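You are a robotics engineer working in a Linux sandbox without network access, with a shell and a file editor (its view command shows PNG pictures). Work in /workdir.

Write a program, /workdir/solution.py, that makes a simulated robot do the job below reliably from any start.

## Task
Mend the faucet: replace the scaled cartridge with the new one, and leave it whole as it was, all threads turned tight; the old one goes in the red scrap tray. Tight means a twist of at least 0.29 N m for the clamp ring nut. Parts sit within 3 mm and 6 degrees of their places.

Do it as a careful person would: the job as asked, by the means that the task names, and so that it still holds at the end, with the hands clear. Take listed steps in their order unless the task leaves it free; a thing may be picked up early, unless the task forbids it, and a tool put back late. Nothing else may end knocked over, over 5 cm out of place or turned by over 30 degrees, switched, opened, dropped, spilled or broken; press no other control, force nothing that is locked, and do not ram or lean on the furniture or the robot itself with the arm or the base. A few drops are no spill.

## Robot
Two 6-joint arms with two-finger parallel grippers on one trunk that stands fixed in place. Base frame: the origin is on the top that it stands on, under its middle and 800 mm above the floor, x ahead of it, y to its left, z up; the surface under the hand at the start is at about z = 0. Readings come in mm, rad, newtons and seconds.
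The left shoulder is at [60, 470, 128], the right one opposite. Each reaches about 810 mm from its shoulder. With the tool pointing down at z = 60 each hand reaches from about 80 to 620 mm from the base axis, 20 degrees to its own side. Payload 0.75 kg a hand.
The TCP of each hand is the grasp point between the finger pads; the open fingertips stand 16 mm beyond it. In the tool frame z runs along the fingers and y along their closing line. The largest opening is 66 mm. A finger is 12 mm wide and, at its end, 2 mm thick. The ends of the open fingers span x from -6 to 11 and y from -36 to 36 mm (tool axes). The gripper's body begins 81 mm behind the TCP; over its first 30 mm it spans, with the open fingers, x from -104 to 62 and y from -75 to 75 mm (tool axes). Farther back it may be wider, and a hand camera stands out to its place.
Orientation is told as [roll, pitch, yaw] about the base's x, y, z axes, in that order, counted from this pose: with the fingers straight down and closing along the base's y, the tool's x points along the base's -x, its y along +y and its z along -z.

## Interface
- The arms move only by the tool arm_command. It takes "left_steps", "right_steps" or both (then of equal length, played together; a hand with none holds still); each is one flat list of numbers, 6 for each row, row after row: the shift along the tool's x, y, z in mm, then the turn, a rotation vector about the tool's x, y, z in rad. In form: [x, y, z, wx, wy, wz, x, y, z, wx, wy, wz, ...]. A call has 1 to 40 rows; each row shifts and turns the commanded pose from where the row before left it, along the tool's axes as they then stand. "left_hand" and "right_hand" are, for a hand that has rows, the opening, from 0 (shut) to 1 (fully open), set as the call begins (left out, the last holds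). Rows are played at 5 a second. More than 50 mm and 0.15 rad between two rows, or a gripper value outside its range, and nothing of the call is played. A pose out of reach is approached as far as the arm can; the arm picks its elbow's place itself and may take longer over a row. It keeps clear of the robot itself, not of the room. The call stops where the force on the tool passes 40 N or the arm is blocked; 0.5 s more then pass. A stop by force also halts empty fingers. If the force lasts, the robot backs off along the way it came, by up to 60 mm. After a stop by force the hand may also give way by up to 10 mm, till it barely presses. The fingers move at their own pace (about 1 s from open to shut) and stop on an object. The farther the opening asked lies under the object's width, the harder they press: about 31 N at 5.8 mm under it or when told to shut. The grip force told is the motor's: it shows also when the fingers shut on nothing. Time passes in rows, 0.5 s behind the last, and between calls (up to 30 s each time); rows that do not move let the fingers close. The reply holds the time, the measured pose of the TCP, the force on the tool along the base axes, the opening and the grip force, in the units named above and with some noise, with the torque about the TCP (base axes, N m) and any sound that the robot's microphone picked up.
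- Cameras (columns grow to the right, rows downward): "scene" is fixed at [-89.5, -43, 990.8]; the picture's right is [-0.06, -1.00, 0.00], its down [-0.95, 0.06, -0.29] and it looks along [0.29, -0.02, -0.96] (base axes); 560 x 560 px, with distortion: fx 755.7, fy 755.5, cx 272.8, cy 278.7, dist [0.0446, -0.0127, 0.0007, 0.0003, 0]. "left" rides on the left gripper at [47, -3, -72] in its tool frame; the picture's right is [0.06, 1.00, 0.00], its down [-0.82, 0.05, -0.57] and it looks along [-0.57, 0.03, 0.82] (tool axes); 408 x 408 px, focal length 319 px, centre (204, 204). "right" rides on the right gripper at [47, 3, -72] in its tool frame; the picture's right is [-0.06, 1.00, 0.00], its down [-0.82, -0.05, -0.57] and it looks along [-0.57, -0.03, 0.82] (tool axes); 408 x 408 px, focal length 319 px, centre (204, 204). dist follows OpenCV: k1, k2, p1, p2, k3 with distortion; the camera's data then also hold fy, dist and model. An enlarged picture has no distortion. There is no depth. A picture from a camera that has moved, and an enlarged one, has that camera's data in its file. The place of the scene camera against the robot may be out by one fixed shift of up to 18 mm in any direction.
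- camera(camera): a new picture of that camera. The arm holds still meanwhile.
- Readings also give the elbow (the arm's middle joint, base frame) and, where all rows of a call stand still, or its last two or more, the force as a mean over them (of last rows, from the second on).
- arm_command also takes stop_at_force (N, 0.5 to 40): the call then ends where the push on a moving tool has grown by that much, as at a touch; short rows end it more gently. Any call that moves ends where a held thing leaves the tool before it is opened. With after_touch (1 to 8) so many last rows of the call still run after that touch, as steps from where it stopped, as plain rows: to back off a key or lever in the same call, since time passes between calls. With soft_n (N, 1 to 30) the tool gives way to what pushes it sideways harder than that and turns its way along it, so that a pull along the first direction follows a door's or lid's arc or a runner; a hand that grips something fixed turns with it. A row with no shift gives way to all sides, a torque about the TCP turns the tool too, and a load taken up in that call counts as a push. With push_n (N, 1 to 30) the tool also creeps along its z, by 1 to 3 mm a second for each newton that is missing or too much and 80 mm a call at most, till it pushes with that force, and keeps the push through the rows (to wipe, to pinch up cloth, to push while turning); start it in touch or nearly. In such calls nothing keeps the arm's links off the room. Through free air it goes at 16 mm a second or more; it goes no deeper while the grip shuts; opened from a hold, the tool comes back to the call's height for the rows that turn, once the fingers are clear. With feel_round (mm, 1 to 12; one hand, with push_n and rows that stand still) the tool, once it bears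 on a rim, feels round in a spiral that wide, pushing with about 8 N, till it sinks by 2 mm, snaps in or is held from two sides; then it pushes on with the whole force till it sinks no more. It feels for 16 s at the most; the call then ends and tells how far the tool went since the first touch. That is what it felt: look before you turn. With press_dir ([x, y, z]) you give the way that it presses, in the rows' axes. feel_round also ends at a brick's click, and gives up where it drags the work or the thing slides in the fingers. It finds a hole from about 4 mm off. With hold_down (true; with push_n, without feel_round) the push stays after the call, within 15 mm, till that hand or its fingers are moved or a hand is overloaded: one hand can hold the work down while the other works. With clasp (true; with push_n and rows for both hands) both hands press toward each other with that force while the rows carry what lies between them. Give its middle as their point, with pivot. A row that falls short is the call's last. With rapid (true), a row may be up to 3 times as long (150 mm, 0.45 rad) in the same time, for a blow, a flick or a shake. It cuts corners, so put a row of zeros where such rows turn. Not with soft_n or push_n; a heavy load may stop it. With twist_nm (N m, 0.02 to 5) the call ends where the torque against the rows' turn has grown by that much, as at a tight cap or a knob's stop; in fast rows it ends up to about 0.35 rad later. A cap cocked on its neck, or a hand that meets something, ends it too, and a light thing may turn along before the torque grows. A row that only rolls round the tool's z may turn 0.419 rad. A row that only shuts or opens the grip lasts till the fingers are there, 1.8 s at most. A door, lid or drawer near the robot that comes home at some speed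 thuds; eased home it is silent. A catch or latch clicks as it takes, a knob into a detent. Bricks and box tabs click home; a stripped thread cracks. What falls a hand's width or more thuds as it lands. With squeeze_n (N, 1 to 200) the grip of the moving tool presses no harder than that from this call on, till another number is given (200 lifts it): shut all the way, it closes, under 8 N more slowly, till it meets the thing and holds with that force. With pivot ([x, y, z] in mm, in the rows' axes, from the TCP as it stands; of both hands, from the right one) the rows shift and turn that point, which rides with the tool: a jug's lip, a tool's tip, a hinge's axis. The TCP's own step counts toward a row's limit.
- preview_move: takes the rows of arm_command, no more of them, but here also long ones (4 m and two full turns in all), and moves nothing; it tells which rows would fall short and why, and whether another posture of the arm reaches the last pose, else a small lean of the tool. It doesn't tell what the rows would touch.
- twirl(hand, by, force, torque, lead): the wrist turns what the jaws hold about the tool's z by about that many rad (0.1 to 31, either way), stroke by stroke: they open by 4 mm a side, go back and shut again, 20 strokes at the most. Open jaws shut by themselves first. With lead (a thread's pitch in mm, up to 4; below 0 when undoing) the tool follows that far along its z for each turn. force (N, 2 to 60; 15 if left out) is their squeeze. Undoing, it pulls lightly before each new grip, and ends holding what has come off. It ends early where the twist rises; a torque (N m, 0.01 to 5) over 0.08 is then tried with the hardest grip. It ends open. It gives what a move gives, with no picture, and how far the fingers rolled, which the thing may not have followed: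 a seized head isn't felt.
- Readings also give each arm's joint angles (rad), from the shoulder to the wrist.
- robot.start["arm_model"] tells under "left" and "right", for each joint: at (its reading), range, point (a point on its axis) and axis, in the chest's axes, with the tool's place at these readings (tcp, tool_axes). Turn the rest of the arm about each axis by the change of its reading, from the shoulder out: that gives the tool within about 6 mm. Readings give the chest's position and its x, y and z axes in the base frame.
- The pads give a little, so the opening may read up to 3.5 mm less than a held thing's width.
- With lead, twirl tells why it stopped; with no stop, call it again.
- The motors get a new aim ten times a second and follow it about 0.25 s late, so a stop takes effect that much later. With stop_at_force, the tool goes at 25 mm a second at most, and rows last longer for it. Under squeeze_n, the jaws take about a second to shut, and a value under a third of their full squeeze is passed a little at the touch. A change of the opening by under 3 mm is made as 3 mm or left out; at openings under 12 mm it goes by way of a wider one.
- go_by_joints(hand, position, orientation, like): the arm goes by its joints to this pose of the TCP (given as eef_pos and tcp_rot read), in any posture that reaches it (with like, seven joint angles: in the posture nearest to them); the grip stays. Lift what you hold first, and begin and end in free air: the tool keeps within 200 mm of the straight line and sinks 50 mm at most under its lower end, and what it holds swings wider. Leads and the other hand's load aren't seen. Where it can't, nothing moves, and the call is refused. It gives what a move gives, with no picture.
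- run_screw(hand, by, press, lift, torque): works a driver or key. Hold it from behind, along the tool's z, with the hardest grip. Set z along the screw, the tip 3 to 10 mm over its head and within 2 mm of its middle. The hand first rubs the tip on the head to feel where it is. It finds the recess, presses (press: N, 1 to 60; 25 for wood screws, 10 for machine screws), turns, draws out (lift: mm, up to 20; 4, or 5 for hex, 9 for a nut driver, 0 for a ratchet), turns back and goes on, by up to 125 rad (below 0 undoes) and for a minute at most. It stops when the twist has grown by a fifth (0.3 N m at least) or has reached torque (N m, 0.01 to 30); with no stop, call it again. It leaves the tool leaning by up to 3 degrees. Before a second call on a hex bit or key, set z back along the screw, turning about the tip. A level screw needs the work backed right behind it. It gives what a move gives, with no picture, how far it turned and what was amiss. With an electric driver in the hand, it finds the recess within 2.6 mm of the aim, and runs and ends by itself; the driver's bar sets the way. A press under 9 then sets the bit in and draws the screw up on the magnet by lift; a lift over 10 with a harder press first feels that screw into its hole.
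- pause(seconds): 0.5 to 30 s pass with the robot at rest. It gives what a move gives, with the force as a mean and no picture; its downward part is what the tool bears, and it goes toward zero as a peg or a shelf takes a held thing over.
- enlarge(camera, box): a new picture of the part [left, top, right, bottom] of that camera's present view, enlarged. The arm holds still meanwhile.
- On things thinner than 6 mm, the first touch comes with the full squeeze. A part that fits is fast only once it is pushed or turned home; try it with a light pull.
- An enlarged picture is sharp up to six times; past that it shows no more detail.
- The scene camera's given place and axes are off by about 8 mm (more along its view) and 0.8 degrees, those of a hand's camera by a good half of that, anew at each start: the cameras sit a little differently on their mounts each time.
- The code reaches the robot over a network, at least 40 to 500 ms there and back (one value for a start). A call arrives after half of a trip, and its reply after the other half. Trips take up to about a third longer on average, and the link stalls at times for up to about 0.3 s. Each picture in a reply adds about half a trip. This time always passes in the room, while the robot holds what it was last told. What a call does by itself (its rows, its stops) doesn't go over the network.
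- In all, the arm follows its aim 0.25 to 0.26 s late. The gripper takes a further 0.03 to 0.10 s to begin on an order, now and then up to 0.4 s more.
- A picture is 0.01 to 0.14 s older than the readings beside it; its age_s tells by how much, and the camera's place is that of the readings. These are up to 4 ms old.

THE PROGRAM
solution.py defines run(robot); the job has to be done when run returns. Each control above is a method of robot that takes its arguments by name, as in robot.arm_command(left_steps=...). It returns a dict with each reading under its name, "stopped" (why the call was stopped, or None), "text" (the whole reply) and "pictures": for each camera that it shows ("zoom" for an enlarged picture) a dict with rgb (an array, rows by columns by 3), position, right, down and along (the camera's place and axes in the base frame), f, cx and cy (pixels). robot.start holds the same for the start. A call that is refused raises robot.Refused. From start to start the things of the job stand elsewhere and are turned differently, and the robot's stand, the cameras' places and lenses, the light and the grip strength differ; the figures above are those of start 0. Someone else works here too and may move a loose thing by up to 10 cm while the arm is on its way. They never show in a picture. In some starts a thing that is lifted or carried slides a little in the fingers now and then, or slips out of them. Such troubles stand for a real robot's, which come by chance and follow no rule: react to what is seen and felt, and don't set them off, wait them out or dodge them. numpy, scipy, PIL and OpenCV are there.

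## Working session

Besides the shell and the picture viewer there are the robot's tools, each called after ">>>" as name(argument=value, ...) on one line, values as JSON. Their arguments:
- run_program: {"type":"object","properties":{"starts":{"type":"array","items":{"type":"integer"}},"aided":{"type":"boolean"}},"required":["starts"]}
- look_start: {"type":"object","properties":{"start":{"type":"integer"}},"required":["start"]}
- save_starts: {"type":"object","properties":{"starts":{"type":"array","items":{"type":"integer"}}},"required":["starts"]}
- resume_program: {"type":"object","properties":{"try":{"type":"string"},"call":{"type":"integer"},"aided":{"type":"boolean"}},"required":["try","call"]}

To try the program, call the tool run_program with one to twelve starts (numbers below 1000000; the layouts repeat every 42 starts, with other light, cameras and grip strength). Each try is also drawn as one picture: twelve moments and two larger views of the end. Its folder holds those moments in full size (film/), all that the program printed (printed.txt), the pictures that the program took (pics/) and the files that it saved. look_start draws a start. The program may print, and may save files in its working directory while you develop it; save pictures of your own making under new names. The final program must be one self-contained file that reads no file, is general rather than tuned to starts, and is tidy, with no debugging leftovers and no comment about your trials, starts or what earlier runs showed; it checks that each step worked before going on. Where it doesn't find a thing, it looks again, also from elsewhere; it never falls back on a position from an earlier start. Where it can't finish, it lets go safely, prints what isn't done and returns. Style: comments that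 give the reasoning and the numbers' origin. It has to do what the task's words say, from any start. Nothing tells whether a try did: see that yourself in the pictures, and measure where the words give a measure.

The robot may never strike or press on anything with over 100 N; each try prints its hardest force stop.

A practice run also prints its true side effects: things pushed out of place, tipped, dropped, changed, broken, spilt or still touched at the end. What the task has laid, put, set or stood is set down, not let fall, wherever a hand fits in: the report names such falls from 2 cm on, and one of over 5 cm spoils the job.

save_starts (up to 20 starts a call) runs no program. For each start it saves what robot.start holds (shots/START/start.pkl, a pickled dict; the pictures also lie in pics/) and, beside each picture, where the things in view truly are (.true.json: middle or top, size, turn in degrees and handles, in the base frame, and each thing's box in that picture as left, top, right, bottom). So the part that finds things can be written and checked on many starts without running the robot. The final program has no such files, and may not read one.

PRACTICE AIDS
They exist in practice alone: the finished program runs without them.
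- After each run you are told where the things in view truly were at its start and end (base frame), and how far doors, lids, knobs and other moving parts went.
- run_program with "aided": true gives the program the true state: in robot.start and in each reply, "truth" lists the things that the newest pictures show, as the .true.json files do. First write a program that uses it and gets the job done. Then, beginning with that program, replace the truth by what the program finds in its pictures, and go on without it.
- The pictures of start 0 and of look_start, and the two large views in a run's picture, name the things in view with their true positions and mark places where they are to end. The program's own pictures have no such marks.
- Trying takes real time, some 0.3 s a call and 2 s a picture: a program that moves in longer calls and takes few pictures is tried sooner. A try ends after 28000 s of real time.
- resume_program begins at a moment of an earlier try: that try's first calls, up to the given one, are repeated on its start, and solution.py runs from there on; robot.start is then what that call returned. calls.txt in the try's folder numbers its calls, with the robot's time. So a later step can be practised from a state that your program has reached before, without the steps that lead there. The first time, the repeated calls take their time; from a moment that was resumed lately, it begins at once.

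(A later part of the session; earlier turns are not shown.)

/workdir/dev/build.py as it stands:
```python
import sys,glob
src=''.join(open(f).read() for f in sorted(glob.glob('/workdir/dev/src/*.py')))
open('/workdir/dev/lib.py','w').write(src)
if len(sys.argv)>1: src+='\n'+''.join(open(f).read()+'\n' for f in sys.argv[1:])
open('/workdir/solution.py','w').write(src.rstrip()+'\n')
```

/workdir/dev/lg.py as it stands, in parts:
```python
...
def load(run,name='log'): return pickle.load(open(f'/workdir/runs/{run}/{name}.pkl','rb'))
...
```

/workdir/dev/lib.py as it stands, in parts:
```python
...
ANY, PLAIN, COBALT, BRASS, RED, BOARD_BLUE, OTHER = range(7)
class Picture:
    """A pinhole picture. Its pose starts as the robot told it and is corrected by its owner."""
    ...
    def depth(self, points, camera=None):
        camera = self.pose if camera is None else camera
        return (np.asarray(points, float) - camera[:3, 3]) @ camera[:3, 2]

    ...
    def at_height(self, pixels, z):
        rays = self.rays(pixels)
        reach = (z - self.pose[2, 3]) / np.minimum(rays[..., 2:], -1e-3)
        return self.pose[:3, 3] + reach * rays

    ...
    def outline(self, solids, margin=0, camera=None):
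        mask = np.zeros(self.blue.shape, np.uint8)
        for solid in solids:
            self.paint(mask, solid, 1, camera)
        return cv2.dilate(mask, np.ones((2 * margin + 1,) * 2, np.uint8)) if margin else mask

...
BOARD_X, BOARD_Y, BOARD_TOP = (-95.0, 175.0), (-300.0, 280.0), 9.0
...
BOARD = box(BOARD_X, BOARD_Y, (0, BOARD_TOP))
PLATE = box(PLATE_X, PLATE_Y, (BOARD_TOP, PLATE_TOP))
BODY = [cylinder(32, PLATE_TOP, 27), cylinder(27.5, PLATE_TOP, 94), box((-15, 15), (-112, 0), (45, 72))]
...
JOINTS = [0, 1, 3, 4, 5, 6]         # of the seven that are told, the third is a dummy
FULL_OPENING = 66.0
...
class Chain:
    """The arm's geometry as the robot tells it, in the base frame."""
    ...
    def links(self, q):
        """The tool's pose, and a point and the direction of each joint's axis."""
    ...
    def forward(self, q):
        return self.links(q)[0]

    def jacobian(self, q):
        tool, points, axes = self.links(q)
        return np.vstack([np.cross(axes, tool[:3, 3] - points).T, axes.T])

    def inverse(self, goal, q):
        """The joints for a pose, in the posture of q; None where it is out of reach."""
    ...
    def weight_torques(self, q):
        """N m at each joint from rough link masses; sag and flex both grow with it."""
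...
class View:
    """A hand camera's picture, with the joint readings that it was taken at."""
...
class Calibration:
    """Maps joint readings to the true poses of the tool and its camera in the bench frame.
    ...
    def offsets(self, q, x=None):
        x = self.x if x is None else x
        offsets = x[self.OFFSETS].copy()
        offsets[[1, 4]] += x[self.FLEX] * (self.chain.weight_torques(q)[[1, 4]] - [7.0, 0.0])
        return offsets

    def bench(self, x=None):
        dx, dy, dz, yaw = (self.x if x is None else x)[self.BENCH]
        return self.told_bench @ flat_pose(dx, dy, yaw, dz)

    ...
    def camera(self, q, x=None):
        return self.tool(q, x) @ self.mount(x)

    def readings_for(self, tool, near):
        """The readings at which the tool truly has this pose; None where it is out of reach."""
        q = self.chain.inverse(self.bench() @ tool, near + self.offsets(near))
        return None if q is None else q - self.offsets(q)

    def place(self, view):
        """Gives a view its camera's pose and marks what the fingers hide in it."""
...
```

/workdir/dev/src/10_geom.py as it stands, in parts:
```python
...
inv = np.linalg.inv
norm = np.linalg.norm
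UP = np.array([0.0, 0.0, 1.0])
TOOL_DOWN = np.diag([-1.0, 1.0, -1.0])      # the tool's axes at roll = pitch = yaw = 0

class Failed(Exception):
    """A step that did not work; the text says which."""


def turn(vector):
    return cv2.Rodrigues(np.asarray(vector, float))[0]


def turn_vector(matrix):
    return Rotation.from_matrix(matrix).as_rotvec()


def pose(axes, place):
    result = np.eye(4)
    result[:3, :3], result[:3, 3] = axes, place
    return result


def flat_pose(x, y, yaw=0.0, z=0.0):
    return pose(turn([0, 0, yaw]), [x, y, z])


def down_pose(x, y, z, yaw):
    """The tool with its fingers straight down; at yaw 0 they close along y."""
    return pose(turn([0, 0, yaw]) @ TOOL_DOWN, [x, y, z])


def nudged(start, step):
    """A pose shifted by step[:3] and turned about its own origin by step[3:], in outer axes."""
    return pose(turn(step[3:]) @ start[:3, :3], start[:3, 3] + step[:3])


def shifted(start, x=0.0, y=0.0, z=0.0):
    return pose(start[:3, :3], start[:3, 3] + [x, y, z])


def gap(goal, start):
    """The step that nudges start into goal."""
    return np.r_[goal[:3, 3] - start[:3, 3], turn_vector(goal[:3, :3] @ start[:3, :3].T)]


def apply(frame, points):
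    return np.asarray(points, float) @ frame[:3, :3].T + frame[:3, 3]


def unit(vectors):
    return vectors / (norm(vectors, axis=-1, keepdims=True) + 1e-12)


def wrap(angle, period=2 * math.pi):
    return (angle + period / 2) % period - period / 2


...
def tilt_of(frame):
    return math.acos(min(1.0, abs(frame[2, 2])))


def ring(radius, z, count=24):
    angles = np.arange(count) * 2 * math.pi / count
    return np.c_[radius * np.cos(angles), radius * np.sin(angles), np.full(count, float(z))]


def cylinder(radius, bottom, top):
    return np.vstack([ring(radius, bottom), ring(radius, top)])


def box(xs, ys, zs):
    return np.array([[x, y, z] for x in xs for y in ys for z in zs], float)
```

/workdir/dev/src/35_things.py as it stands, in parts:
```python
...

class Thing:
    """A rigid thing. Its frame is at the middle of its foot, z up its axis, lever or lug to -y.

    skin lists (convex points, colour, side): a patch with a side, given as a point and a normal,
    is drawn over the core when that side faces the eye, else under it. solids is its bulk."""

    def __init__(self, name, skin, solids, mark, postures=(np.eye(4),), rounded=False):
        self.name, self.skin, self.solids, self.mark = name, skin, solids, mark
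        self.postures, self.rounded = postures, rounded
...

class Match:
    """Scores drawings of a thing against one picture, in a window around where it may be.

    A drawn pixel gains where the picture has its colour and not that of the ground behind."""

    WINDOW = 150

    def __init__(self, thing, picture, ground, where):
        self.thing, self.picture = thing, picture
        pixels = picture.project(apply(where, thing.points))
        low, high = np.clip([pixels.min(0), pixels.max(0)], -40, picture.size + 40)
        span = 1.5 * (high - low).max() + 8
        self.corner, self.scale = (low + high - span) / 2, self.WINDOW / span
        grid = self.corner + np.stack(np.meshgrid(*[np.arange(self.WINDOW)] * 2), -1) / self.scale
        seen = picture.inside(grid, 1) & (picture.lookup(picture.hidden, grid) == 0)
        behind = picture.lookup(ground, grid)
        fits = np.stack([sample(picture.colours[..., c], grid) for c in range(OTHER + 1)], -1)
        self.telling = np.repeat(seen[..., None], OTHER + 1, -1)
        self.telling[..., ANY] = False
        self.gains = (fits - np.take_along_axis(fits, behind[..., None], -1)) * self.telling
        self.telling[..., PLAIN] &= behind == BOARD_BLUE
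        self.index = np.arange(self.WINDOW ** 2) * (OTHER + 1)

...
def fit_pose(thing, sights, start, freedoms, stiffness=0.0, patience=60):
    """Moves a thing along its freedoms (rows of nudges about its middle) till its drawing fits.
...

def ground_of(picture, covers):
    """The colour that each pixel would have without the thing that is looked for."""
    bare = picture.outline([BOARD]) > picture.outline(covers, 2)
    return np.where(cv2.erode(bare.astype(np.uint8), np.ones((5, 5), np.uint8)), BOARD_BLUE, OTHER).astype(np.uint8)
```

```bash
cd /workdir/dev; python3 - <<'EOF'
p='src/10_geom.py'; s=open(p).read()
s=s.replace('''class Failed(Exception):
    """A step that did not work; the text says which."""
''','''class Mishap(Exception):
    """A step that did not work this time; the text says what was seen or felt."""
''')
s=s.replace("return math.acos(min(1.0, abs(frame[2, 2])))","return math.acos(np.clip(frame[2, 2], -1, 1))")
open(p,'w').write(s)

p='src/35_things.py'; s=open(p).read()
a=s.index('class Thing:'); b=s.index('class Match:')
s=s[:a]+'''class Body:
    """Something that takes up room: convex solids, given by their corners, and a pose."""

    def __init__(self, solids, where=None):
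        self.solids, self.pose = solids, where
        self.planes = [np.unique(ConvexHull(solid).equations.round(4), axis=0) for solid in solids]

    def covers(self):
        return [apply(self.pose, solid) for solid in self.solids]

    def lift(self, points, radii):
        """How far each ball must rise to be over the body; -inf where it passes beside it."""
        needed = np.full(points.shape[:-1], -np.inf)
        for planes in self.planes:
            normals = planes[:, :3] @ self.pose[:3, :3].T
            depths = radii[..., None] - (points - self.pose[:3, 3]) @ normals.T - planes[:, 3]
            steps = depths / np.where(np.abs(normals[:, 2]) < 1e-6, 1e-6, normals[:, 2])
            roof = normals[:, 2] > -1e-6
            leave, enter = steps[..., roof].min(-1), steps[..., ~roof].max(-1)
            needed = np.maximum(needed, np.where(leave > enter, leave, -np.inf))
        return needed


class Thing(Body):
    """A body that the cameras look for. Its origin is the middle of its foot, z its axis.

    skin lists (convex corners, colour, side). A patch with a side, given as a point and a normal,
    is drawn over the core when that side faces the eye, else under it. mark is the colour that it
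    is spotted by, postures are the ways it can lie, and turns is how many yaws are worth trying."""

    def __init__(self, name, solids, skin, mark, turns, postures=(np.eye(4),)):
        super().__init__(solids)
        self.name, self.skin, self.mark, self.turns, self.postures = name, skin, mark, turns, postures
        self.points = np.vstack([patch[0] for patch in skin])
        self.ends = np.cumsum([0] + [len(patch[0]) for patch in skin])
        corners = np.vstack(solids)
        self.middle = (corners.min(0) + corners.max(0)) / 2
        self.height = corners[:, 2].max()
        self.bulk = np.vstack([solid.mean(0) + (solid - solid.mean(0)) * [share, share, 1]
                               for solid in solids for share in (1, 0.55, 0.1)])

    def centre(self):
        return apply(self.pose, self.middle)

    def draw(self, canvas, pixels, eye):
        facing = [0 if side is None else np.sign((eye - side[0]) @ side[1]) for _, _, side in self.skin]
        for i in sorted(range(len(facing)), key=lambda i: (facing[i], facing[i] * i or i)):
            corners = pixels[self.ends[i]:self.ends[i + 1]]
            corners = corners - 0.45 * unit(corners - corners.mean(0))      # the fill takes in its border
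            cv2.fillConvexPoly(canvas, cv2.convexHull(np.rint(corners * 16).astype(np.int32)),
                               self.skin[i][1], cv2.LINE_8, 4)


class Part(Thing):
    """A part of the faucet; its lever or lug points along its -y.

    seat is the height of its foot when it is home. It is gripped with the TCP `grip` over its
    foot, where the opening reads `width`, at one of the tool's `yaws` in its frame."""

    def __init__(self, *look, seat, grip, width, yaws):
        super().__init__(*look)
        self.seat, self.grip, self.width, self.yaws = seat, grip, width, np.radians(yaws)

    def lying(self):
        return tilt_of(self.pose) > 0.8


def top(z):
    return UP * z, UP


def tipped(angle, lift):
    """A posture at rest: turned about x by the angle, with the origin that high."""
    return pose(turn([angle, 0, 0]), UP * lift)


# All sizes are fitted to the parts' outlines in pictures; heights and widths agree with touch.

def make_cartridge(name, colour):
    body, collar = cylinder(17.4, 0, 44.5), cylinder(11.1, 44.5, 54)
    stem, lug = box((-4.5, 4.5), (-4.5, 4.5), (54, 74)), box((-4.2, 4.2), (-20.8, -17), (24.5, 33))
    skin = [(body, colour, None), (lug, PLAIN, (np.array([0, -14.0, 0]), np.array([0, -1.0, 0]))),
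            (collar, PLAIN, top(44.5)), (stem, PLAIN, top(54))]
    return Part(name, [body, collar, stem], skin, colour, 24, (np.eye(4), tipped(math.pi / 2, 17.4)),
                seat=61, grip=73, width=8, yaws=[90, 0, 180, -90])


def make_nut():
    wall = cylinder(24.3, 0, 22)
    skin = [(wall, PLAIN, None), (ring(24.7, 22, 36), BRASS, top(22)), (ring(11.5, 22), ANY, top(22))]
    return Part("clamp ring nut", [wall], skin, BRASS, 1, seat=87, grip=20, width=48.2, yaws=range(0, 360, 30))


def make_dome():
    wall, cap = cylinder(27.5, 0, 25), np.vstack([ring(27.6, 25, 36), ring(15.5, 36)])
    skin = [(wall, ANY, None), (cap, PLAIN, top(25)), (ring(13, 36), ANY, top(36))]
    return Part("dome cover", [np.vstack([wall, cap])], skin, PLAIN, 1,
                seat=84, grip=21, width=53.5, yaws=range(0, 360, 30))


def make_handle():
    hub, crown = cylinder(18, 0, 19), np.vstack([ring(18, 19), ring(15, 22)])
    lever = np.vstack([box((-8, 8), [-15], (11, 18)), box((-7, 7), [-85], (20, 27))])
    skin = [(hub, ANY, None), (lever, ANY, None), (lever[1::2], PLAIN, top(22)), (crown, PLAIN, top(19)),
            (ring(3, 22, 12) - [5, 0, 0], RED, top(22)), (ring(3, 22, 12) + [5, 0, 0], COBALT, top(22))]
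    # Off its rest it tips over the hub's rim onto the end of the lever.
    return Part("handle", [np.vstack([hub, crown]), lever], skin, PLAIN, 24, (np.eye(4), tipped(0.29, 5.1)),
                seat=122, grip=20, width=35, yaws=[-90, 90])


TRAY_FLOOR = 4.0


def make_tray():
    shell = box((-49, 49), (-54, 54), (0, 28))
    walls = [box((x - 2, x + 2), (-55, 55), (0, 28)) for x in (-48, 48)]
    walls += [box((-50, 50), (y - 2, y + 2), (0, 28)) for y in (-53, 53)]
    return Thing("scrap tray", walls, [(shell, RED, None)], RED, 24)


def make_faucet():
    """Unlike the others, its origin is on the table: the bench frame, until someone moves it."""
    return Thing("faucet", [PLATE] + BODY, [(PLATE, PLAIN, None)] + [(solid, ANY, None) for solid in BODY], PLAIN, 24,
                 (tipped(0, -BOARD_TOP),))


'''+s[b:]
a=s.index('def ground_of(')
s=s[:a]+'''def ground_of(picture, covers):
    """The colour that each pixel would have without the thing that is looked for."""
    bare = (picture.outline([BOARD]) > picture.outline(covers, 2)).astype(np.uint8)
    return np.where(cv2.erode(bare, np.ones((5, 5), np.uint8)), BOARD_BLUE, OTHER).astype(np.uint8)


def resting_freedoms(thing, where):
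    """A thing at rest can slide and turn, and roll if it lies on its side."""
    freedoms = [[4, 0, 0, 0, 0, 0], [0, 4, 0, 0, 0, 0]]
    if thing.turns > 1 or tilt_of(where) > 0.8:
        freedoms.append([0, 0, 0, 0, 0, 0.15])
    return freedoms


def spun(thing, where, angle):
    """The pose turned about the vertical through the thing's middle."""
    to_middle = pose(np.eye(3), thing.middle)
    return nudged(where @ to_middle, np.r_[0, 0, 0, 0, 0, angle]) @ inv(to_middle)


def best_posture(thing, sights, place):
    """Tries every posture and yaw of a thing with its middle over a place on some surface."""
    results = []
    for posture in thing.postures:
        level = place(apply(posture, thing.middle)[2])
        start = shifted(posture, *(level - apply(posture, thing.middle) * [1, 1, 0]))
        count = 24 if tilt_of(posture) > 0.8 else thing.turns
        for _ in range(2):
            matches = [Match(thing, picture, ground, start, 2.2) for picture, ground in sights]
            tries = [spun(thing, start, 2 * math.pi * i / count) for i in range(count)]
            start = max(tries, key=lambda where: sum(match.gain(where) for match in matches))
            start, quality = fit_pose(thing, sights, start, resting_freedoms(thing, start), patience=35)
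        results.append((start, quality))
    return max(results, key=lambda result: result[1])


def blobs(thing, picture, ground, ignored):
    """The middles of patches with the thing's mark that are of about its size, largest first."""
    fits = picture.colours
    gain = fits[..., thing.mark] - np.take_along_axis(fits, ground[..., None], -1)[..., 0]
    mask = ((gain > 0.4) & (picture.hidden == 0) & (picture.outline(ignored, 2) == 0)).astype(np.uint8)
    mask = cv2.morphologyEx(mask, cv2.MORPH_OPEN, np.ones((3, 3), np.uint8))
    _, _, stats, middles = cv2.connectedComponentsWithStats(cv2.morphologyEx(mask, cv2.MORPH_CLOSE, np.ones((9, 9), np.uint8)))
    found = []
    for area, middle in sorted(zip(stats[1:, cv2.CC_STAT_AREA], middles[1:]), key=lambda blob: -blob[0]):
        point = picture.at_height(middle, BOARD_TOP + thing.middle[2])
        # 250 square mm is a third of the smallest mark, the new cartridge's from straight above.
        if picture.depth(point) < 1300 and area * (picture.depth(point) / picture.f) ** 2 > 250:
            found.append(middle)
    return found[:5]
'''
s=s.replace("def __init__(self, thing, picture, ground, where):","def __init__(self, thing, picture, ground, where, room=1.5):").replace("span = 1.5 * (high","span = room * (high")
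open(p,'w').write(s)
EOF
cat > src/50_arm.py <<'EOF'


# ---------------------------------------------------------------------------------------------
# Moving a soft arm
# ---------------------------------------------------------------------------------------------

PAD = np.array([3.3, 0.0, 0.0])     # the middle of the finger pads lies a little off the TCP


def hand_shape(opening):
    """Balls (x, y, z, radius) that take in the hand: fingers, rail, both cameras and the wrist."""
    finger = np.array([[3, 1, 11, 5], [3, 2, 2, 8], [3, 5, -12, 12], [-6, 8, -32, 14], [12, 8, -32, 14],
                       [-16, 11, -56, 16], [16, 11, -56, 16], [0, 11, -72, 18]]) + [0, opening / 2, 0, 0]
    rail = [[x, y, -98, 17] for x in (-12, 12) for y in range(-60, 61, 20)]
    cameras = [[48, 0, -86, 17]] + [[x, y, z, 20] for x, z in ((-75, -106), (-106, -116)) for y in (-12, 12)]
    wrist = [[-10, 0, z, 48] for z in (-150, -200)]
    return np.vstack([finger, finger * [1, -1, 1, 1], rail, cameras, wrist])


class Arm:
    """One arm, steered joint by joint, so that sag, friction and pushes can be allowed for.

    A joint is a spring between its aim and where it is. It trails the aim by its sag plus a band
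    of friction in the direction of travel, and presses by whatever the aim lies beyond that."""

    STIFFNESS = np.array([60.0, 130.0, 100.0, 10.0, 37.0, 10.0])        # N m / rad
    SAG = np.array([0, -2.5, -2.5, 0, 0, 0]) * 1e-3                     # rad per N m of weight
    BAND = np.array([4.5, 11.5, 8.5, 3, 2.5, 5]) * 1e-3                 # rad
    REACH = 596             # shoulder to wrist; the arm is straight at 606

    def __init__(self, robot, side):
        self.robot, self.side = robot, side
        self.sign = 1 if side == "left" else -1
        self.chain = Chain(robot.start, side)
        self.load = self.grasp = self.width = None      # the part in hand, its pose in the tool's frame
        self.sounds = ""
        self.read(robot.start)
        self.mount = inv(self.chain.forward(self.q)) @ Picture(robot.start["pictures"][side]).pose
        self.model = None
        self.aim, self.commanded = self.q.copy(), self.chain.forward(self.q)
        self.way = np.zeros(6)                  # the direction in which each joint was last driven
        self.parked = False

    def read(self, reply):
        told = pose(Rotation.from_euler("xyz", reply[self.side + "_tcp_rot"]).as_matrix() @ TOOL_DOWN,
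                    reply[self.side + "_eef_pos"])
        joints = np.array(reply[self.side + "_joint angles"])[JOINTS]
        self.q = self.chain.inverse(told, joints)       # the pose is told more finely than the joints
        if self.q is None:
            self.q = joints
        self.opening = reply[self.side + "_width"]
        self.force = np.array(reply[self.side + "_contact_force"])
        self.twist = reply[self.side + "_moment"][2]
        self.sounds += str(reply.get("heard") or "")
        if self.load is not None:
            self.load.pose = self.tool() @ self.grasp

    def tool(self):
        return self.model.tool(self.q)

    def shape(self):
        balls = hand_shape(self.opening)
        if self.load is None:
            return balls
        return np.vstack([balls, np.c_[apply(self.grasp, self.load.bulk), np.zeros(len(self.load.bulk))]])

    def solve(self, tool, near=None):
        """The joint readings for a true pose, or None where the arm does not get there with ease."""
        wrist = apply(self.model.bench() @ tool, [0, 0, -200])
        if norm(wrist - self.chain.shoulder) > self.REACH:
            return None
        if near is None:        # start from a posture that faces the goal, with the elbow up
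            x, y = (wrist - self.chain.shoulder)[:2]
            near = np.array([math.atan2(y, x) * self.chain.axes[0, 2], 0.2, 1.5, 0.0, 1.4, 0.0])
            now = self.chain.forward(near)
            near[5] = self.chain.links(near)[2][5] @ turn_vector((self.model.bench() @ tool @ inv(now))[:3, :3])
        q = self.model.readings_for(tool, near)
        if q is None:
            return None
        q[5] = wrap(q[5])
        usual = abs(q[3]) < 1.4 and q[4] > 0.25         # away from the wrist's flip
        return q if usual and (np.abs(q - self.chain.limits.mean(1)) < np.ptp(self.chain.limits, axis=1) / 2 - 0.04).all() else None

    def lag(self, q, way):
        return self.SAG * self.chain.weight_torques(q) + self.BAND * way

    def jump(self, told):
        """Goes to a pose as the robot reads it. This also makes the commanded pose known."""
        angles = Rotation.from_matrix(told[:3, :3] @ TOOL_DOWN).as_euler("xyz")
        self.read(self.robot.go_by_joints(hand=self.side, position=told[:3, 3].tolist(), orientation=angles.tolist()))
        self.aim, self.commanded = self.chain.inverse(told, self.q), told

    def play(self, aims, **options):
        """Drives the joints' aims through a list."""
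        rows, reached, last, commanded = [], [], self.aim, self.commanded
        for aim in aims:
            step = gap(self.chain.forward(aim), self.chain.forward(last))
            count = int(max(norm(step[:3]) / 42, norm(step[3:]) / 0.135, abs(aim[5] - last[5]) / 0.135)) + 1
            for share in np.arange(1, count + 1) / count:
                between = last + share * (aim - last)
                row = inv(commanded) @ self.chain.forward(between)
                # The robot keeps a row to 0.1 mm and 0.01 degrees; the next row makes up the rest.
                shift, spin = row[:3, 3].round(1), np.radians(np.degrees(turn_vector(row[:3, :3])).round(2))
                commanded = commanded @ pose(turn(spin), shift)
                rows.append(np.r_[shift, spin])
                reached.append((between, commanded))
            last = aim
        self.parked = False
        for first in range(0, len(rows), 40):
            reply = self.robot.arm_command(**{self.side + "_steps": np.ravel(rows[first:first + 40]).tolist()}, **options)
            self.read(reply)
            self.aim, self.commanded = reached[first:first + 40][-1]
            if reply["stopped"]:        # the robot now holds the arm where it is
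                self.way = np.zeros(6)
                self.aim = self.q + self.lag(self.q, self.way)
                self.commanded = self.chain.forward(self.aim)
            if self.load is not None and self.opening < self.width - 4:
                part, self.load = self.load, None
                raise Mishap("the %s slipped out of the fingers" % part.name)
            if reply["stopped"]:
                raise Mishap("the %s arm was stopped: %s" % (self.side, reply["stopped"]))

    def follow(self, path, extra=0.0):
        """Drives the joints themselves along a list of angles."""
        aims, last = [], self.q
        for q in path:
            self.way = np.where(np.abs(q - last) > 0.0012, np.sign(q - last), self.way)
            aims.append(q + self.lag(q, self.way) + extra)
            last = q
        self.play(aims + aims[-1:] * 2)

    def line(self, start, goal, q, stride=15.0):
        """Joint angles along the short, straight way between two true poses; None if out of reach."""
        step, path = gap(goal, start), []
        count = int(max(norm(step[:3]) / stride, norm(step[3:]) / 0.12)) + 1
        for share in np.arange(1, count + 1) / count:
            q = self.solve(nudged(start, share * step), q)
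            if q is None:
                return None
            path.append(q)
        return path

    def move(self, goal, stride=15.0):
        path = self.line(self.tool(), goal, self.q, stride)
        if path is None:
            raise Mishap("a pose is out of the %s arm's reach" % self.side)
        self.follow(path)

    def trim(self, goal, point):
        """Puts a point of the tool over its goal with the wrist alone, which has little friction."""
        tool = self.tool()
        slopes = self.chain.jacobian(self.q + self.model.offsets(self.q))[:, 3:]
        spin = self.model.bench()[:3, :3].T @ slopes[3:]
        shift = self.model.bench()[:3, :3].T @ slopes[:3] + np.cross(spin.T, tool[:3, :3] @ point).T
        miss = np.r_[(apply(goal, point) - apply(tool, point))[:2], gap(goal, tool)[3:] @ tool[:3, 2]]
        step = np.r_[0, 0, 0, np.linalg.lstsq(np.vstack([shift[:2], tool[:3, 2] @ spin]), miss, rcond=0.001)[0]]
        step = np.clip(step, -0.03, 0.03) * (np.abs(step) > [1, 1, 1, 0.0015, 0.0015, 0.008])
        way = np.where(step != 0, np.sign(step), self.way)
        aim = self.aim + 0.6 * (step + self.BAND * (way - self.way))
        self.way = way
        self.play([aim] * 2)

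    def settle(self, goal, point=PAD, within=0.8):
        """Closes in on a pose until a point of the tool is over its place within so many mm."""
        q = self.solve(goal, self.q)
        if q is None:
            raise Mishap("a pose is out of the %s arm's reach" % self.side)
        self.way[:3] = 0        # aims in the middle of the bands, so that the big joints do not creep
        self.play([np.r_[(q + self.lag(q, self.way))[:3], self.aim[3:]]] * 2)
        for _ in range(5):
            tool = self.tool()
            if norm((apply(goal, point) - apply(tool, point))[:2]) < within and abs(gap(goal, tool)[5]) < 0.02:
                break
            self.trim(goal, point)

    def relax(self):
        """Takes off whatever the arm presses with."""
        self.way = np.zeros(6)
        self.play([self.q + self.lag(self.q, self.way)] * 2)

    def give(self, force):
        """How far the aims must lead for the tool to push up with this force (N)."""
        return self.chain.jacobian(self.q)[2] * force * 1e-3 / self.STIFFNESS

    def slide(self, goal, most, stride=4.0, until=None):
        """Goes straight up or down to a pose in short steps, pushing harder where it sticks.

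        Returns whether it got there, or heard the sound `until`, with no more than `most` N."""
        height, force, self.sounds = self.tool()[2, 3], 0.0, ""
        sense = np.sign(goal[2, 3] - height)
        for _ in range(60):
            left = sense * (goal[2, 3] - height)
            if left < 1.0 or (until and until in self.sounds):
                return True
            ahead = shifted(goal, z=-sense * max(0.0, left - stride))
            q, further = self.solve(ahead, self.q), self.solve(shifted(ahead, z=-1), self.q)
            if q is None or further is None:
                raise Mishap("a pose is out of the %s arm's reach" % self.side)
            self.way = np.clip(sense * (q - further) / 0.0005, -1, 1)
            self.play([q + self.lag(q, self.way) + self.give(sense * force)] * 2)
            gained, height = sense * (self.tool()[2, 3] - height), self.tool()[2, 3]
            if gained > 0.7:
                force = max(0.0, force - 0.4 * max(0.0, gained - 2))        # the arm gives 0.4 N / mm
            elif until and until in self.sounds:
                return True
            elif force >= most or abs(self.force[2]) > 31:                  # the robot stops at 40 N
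                break
            else:
                force = min(most, force + 1.5 + 0.15 * force)
        return False

    def grip(self, opening):
        self.load = None
        self.play([self.aim] * 2, **{self.side + "_hand": opening / FULL_OPENING})

    def view(self, covers=()):
        view = View(Picture(self.robot.camera(camera=self.side)["pictures"][self.side]), self.q, self.opening, covers)
        self.model.place(view)
        return view
EOF
python3 build.py; python3 - <<'EOF'
from lg import *
import time
A=load('010_start2','c0')[1][0]['left']
S=pickle.load(open('../shots/2/start.pkl','rb'))
class R: start=S
for side in ('left','right'):
    a=Arm(R,side); a.model=Calibration(a.chain,a.mount,flat_pose(200,50)); t=time.time(); n=0
    for x,y,z in [(0,0,130),(100,200*a.sign,30),(-140,-50+100*a.sign,30),(50,-100,80)]:
        out=''
        for yaw in range(0,360,20):
            for lean in (0,.75):
                q=a.solve(down_pose(x,y,z,math.radians(yaw))@pose(turn([0,lean,0]),[0,0,0])); out+='.' if q is None else 'ol'[lean>0]; n+=1
        print(side,x,y,z,out)
    print((time.time()-t)/n)
EOF
```

```text
left 0 0 130 olololololololololololololo.o.o.o.ol
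left 100 200 30 ololololololo...o.ololololololololol
left -140 50 30 olololo.o.o.o.ololololololololololol
left 50 -100 80 o.ololololololololololo.o.o.o.o.o.o.
0.0017826673057344225
right 0 0 130 o.o.o.o.o.o.o.o.ololololol.lolololol
right 100 -200 30 ololololololololololo.o...o.olololol
right -140 -150 30 ololololololololololololo.o.o.o.olol
right 50 -100 80 ololo.o.o.ololololololol..ololololol
0.0017204682032267253
```

```bash
cd /workdir && ls && ls dev dev/src && wc -l dev/src/*.py
```

```text
dev
pics
runs
shots
solution.py
start0
dev:
a.png
an1.py
an2.py
an3.py
an4.py
an5.py
an6.py
an7.py
an8.py
an9.py
ba.py
base.py
build.py
cal.pkl
common.py
e1.py
e2.py
e3.py
fnd.py
harness.py
lg.py
lib.py
m0.png
mont.py
plot.py
src
summ.py
t1.py
t2.py
trk.pkl
vis0.py
x.py

dev/src:
10_geom.py
20_picture.py
30_board.py
35_things.py
40_model.py
50_arm.py
   93 dev/src/10_geom.py
  121 dev/src/20_picture.py
  159 dev/src/30_board.py
  252 dev/src/35_things.py
  217 dev/src/40_model.py
  219 dev/src/50_arm.py
 1061 total
```

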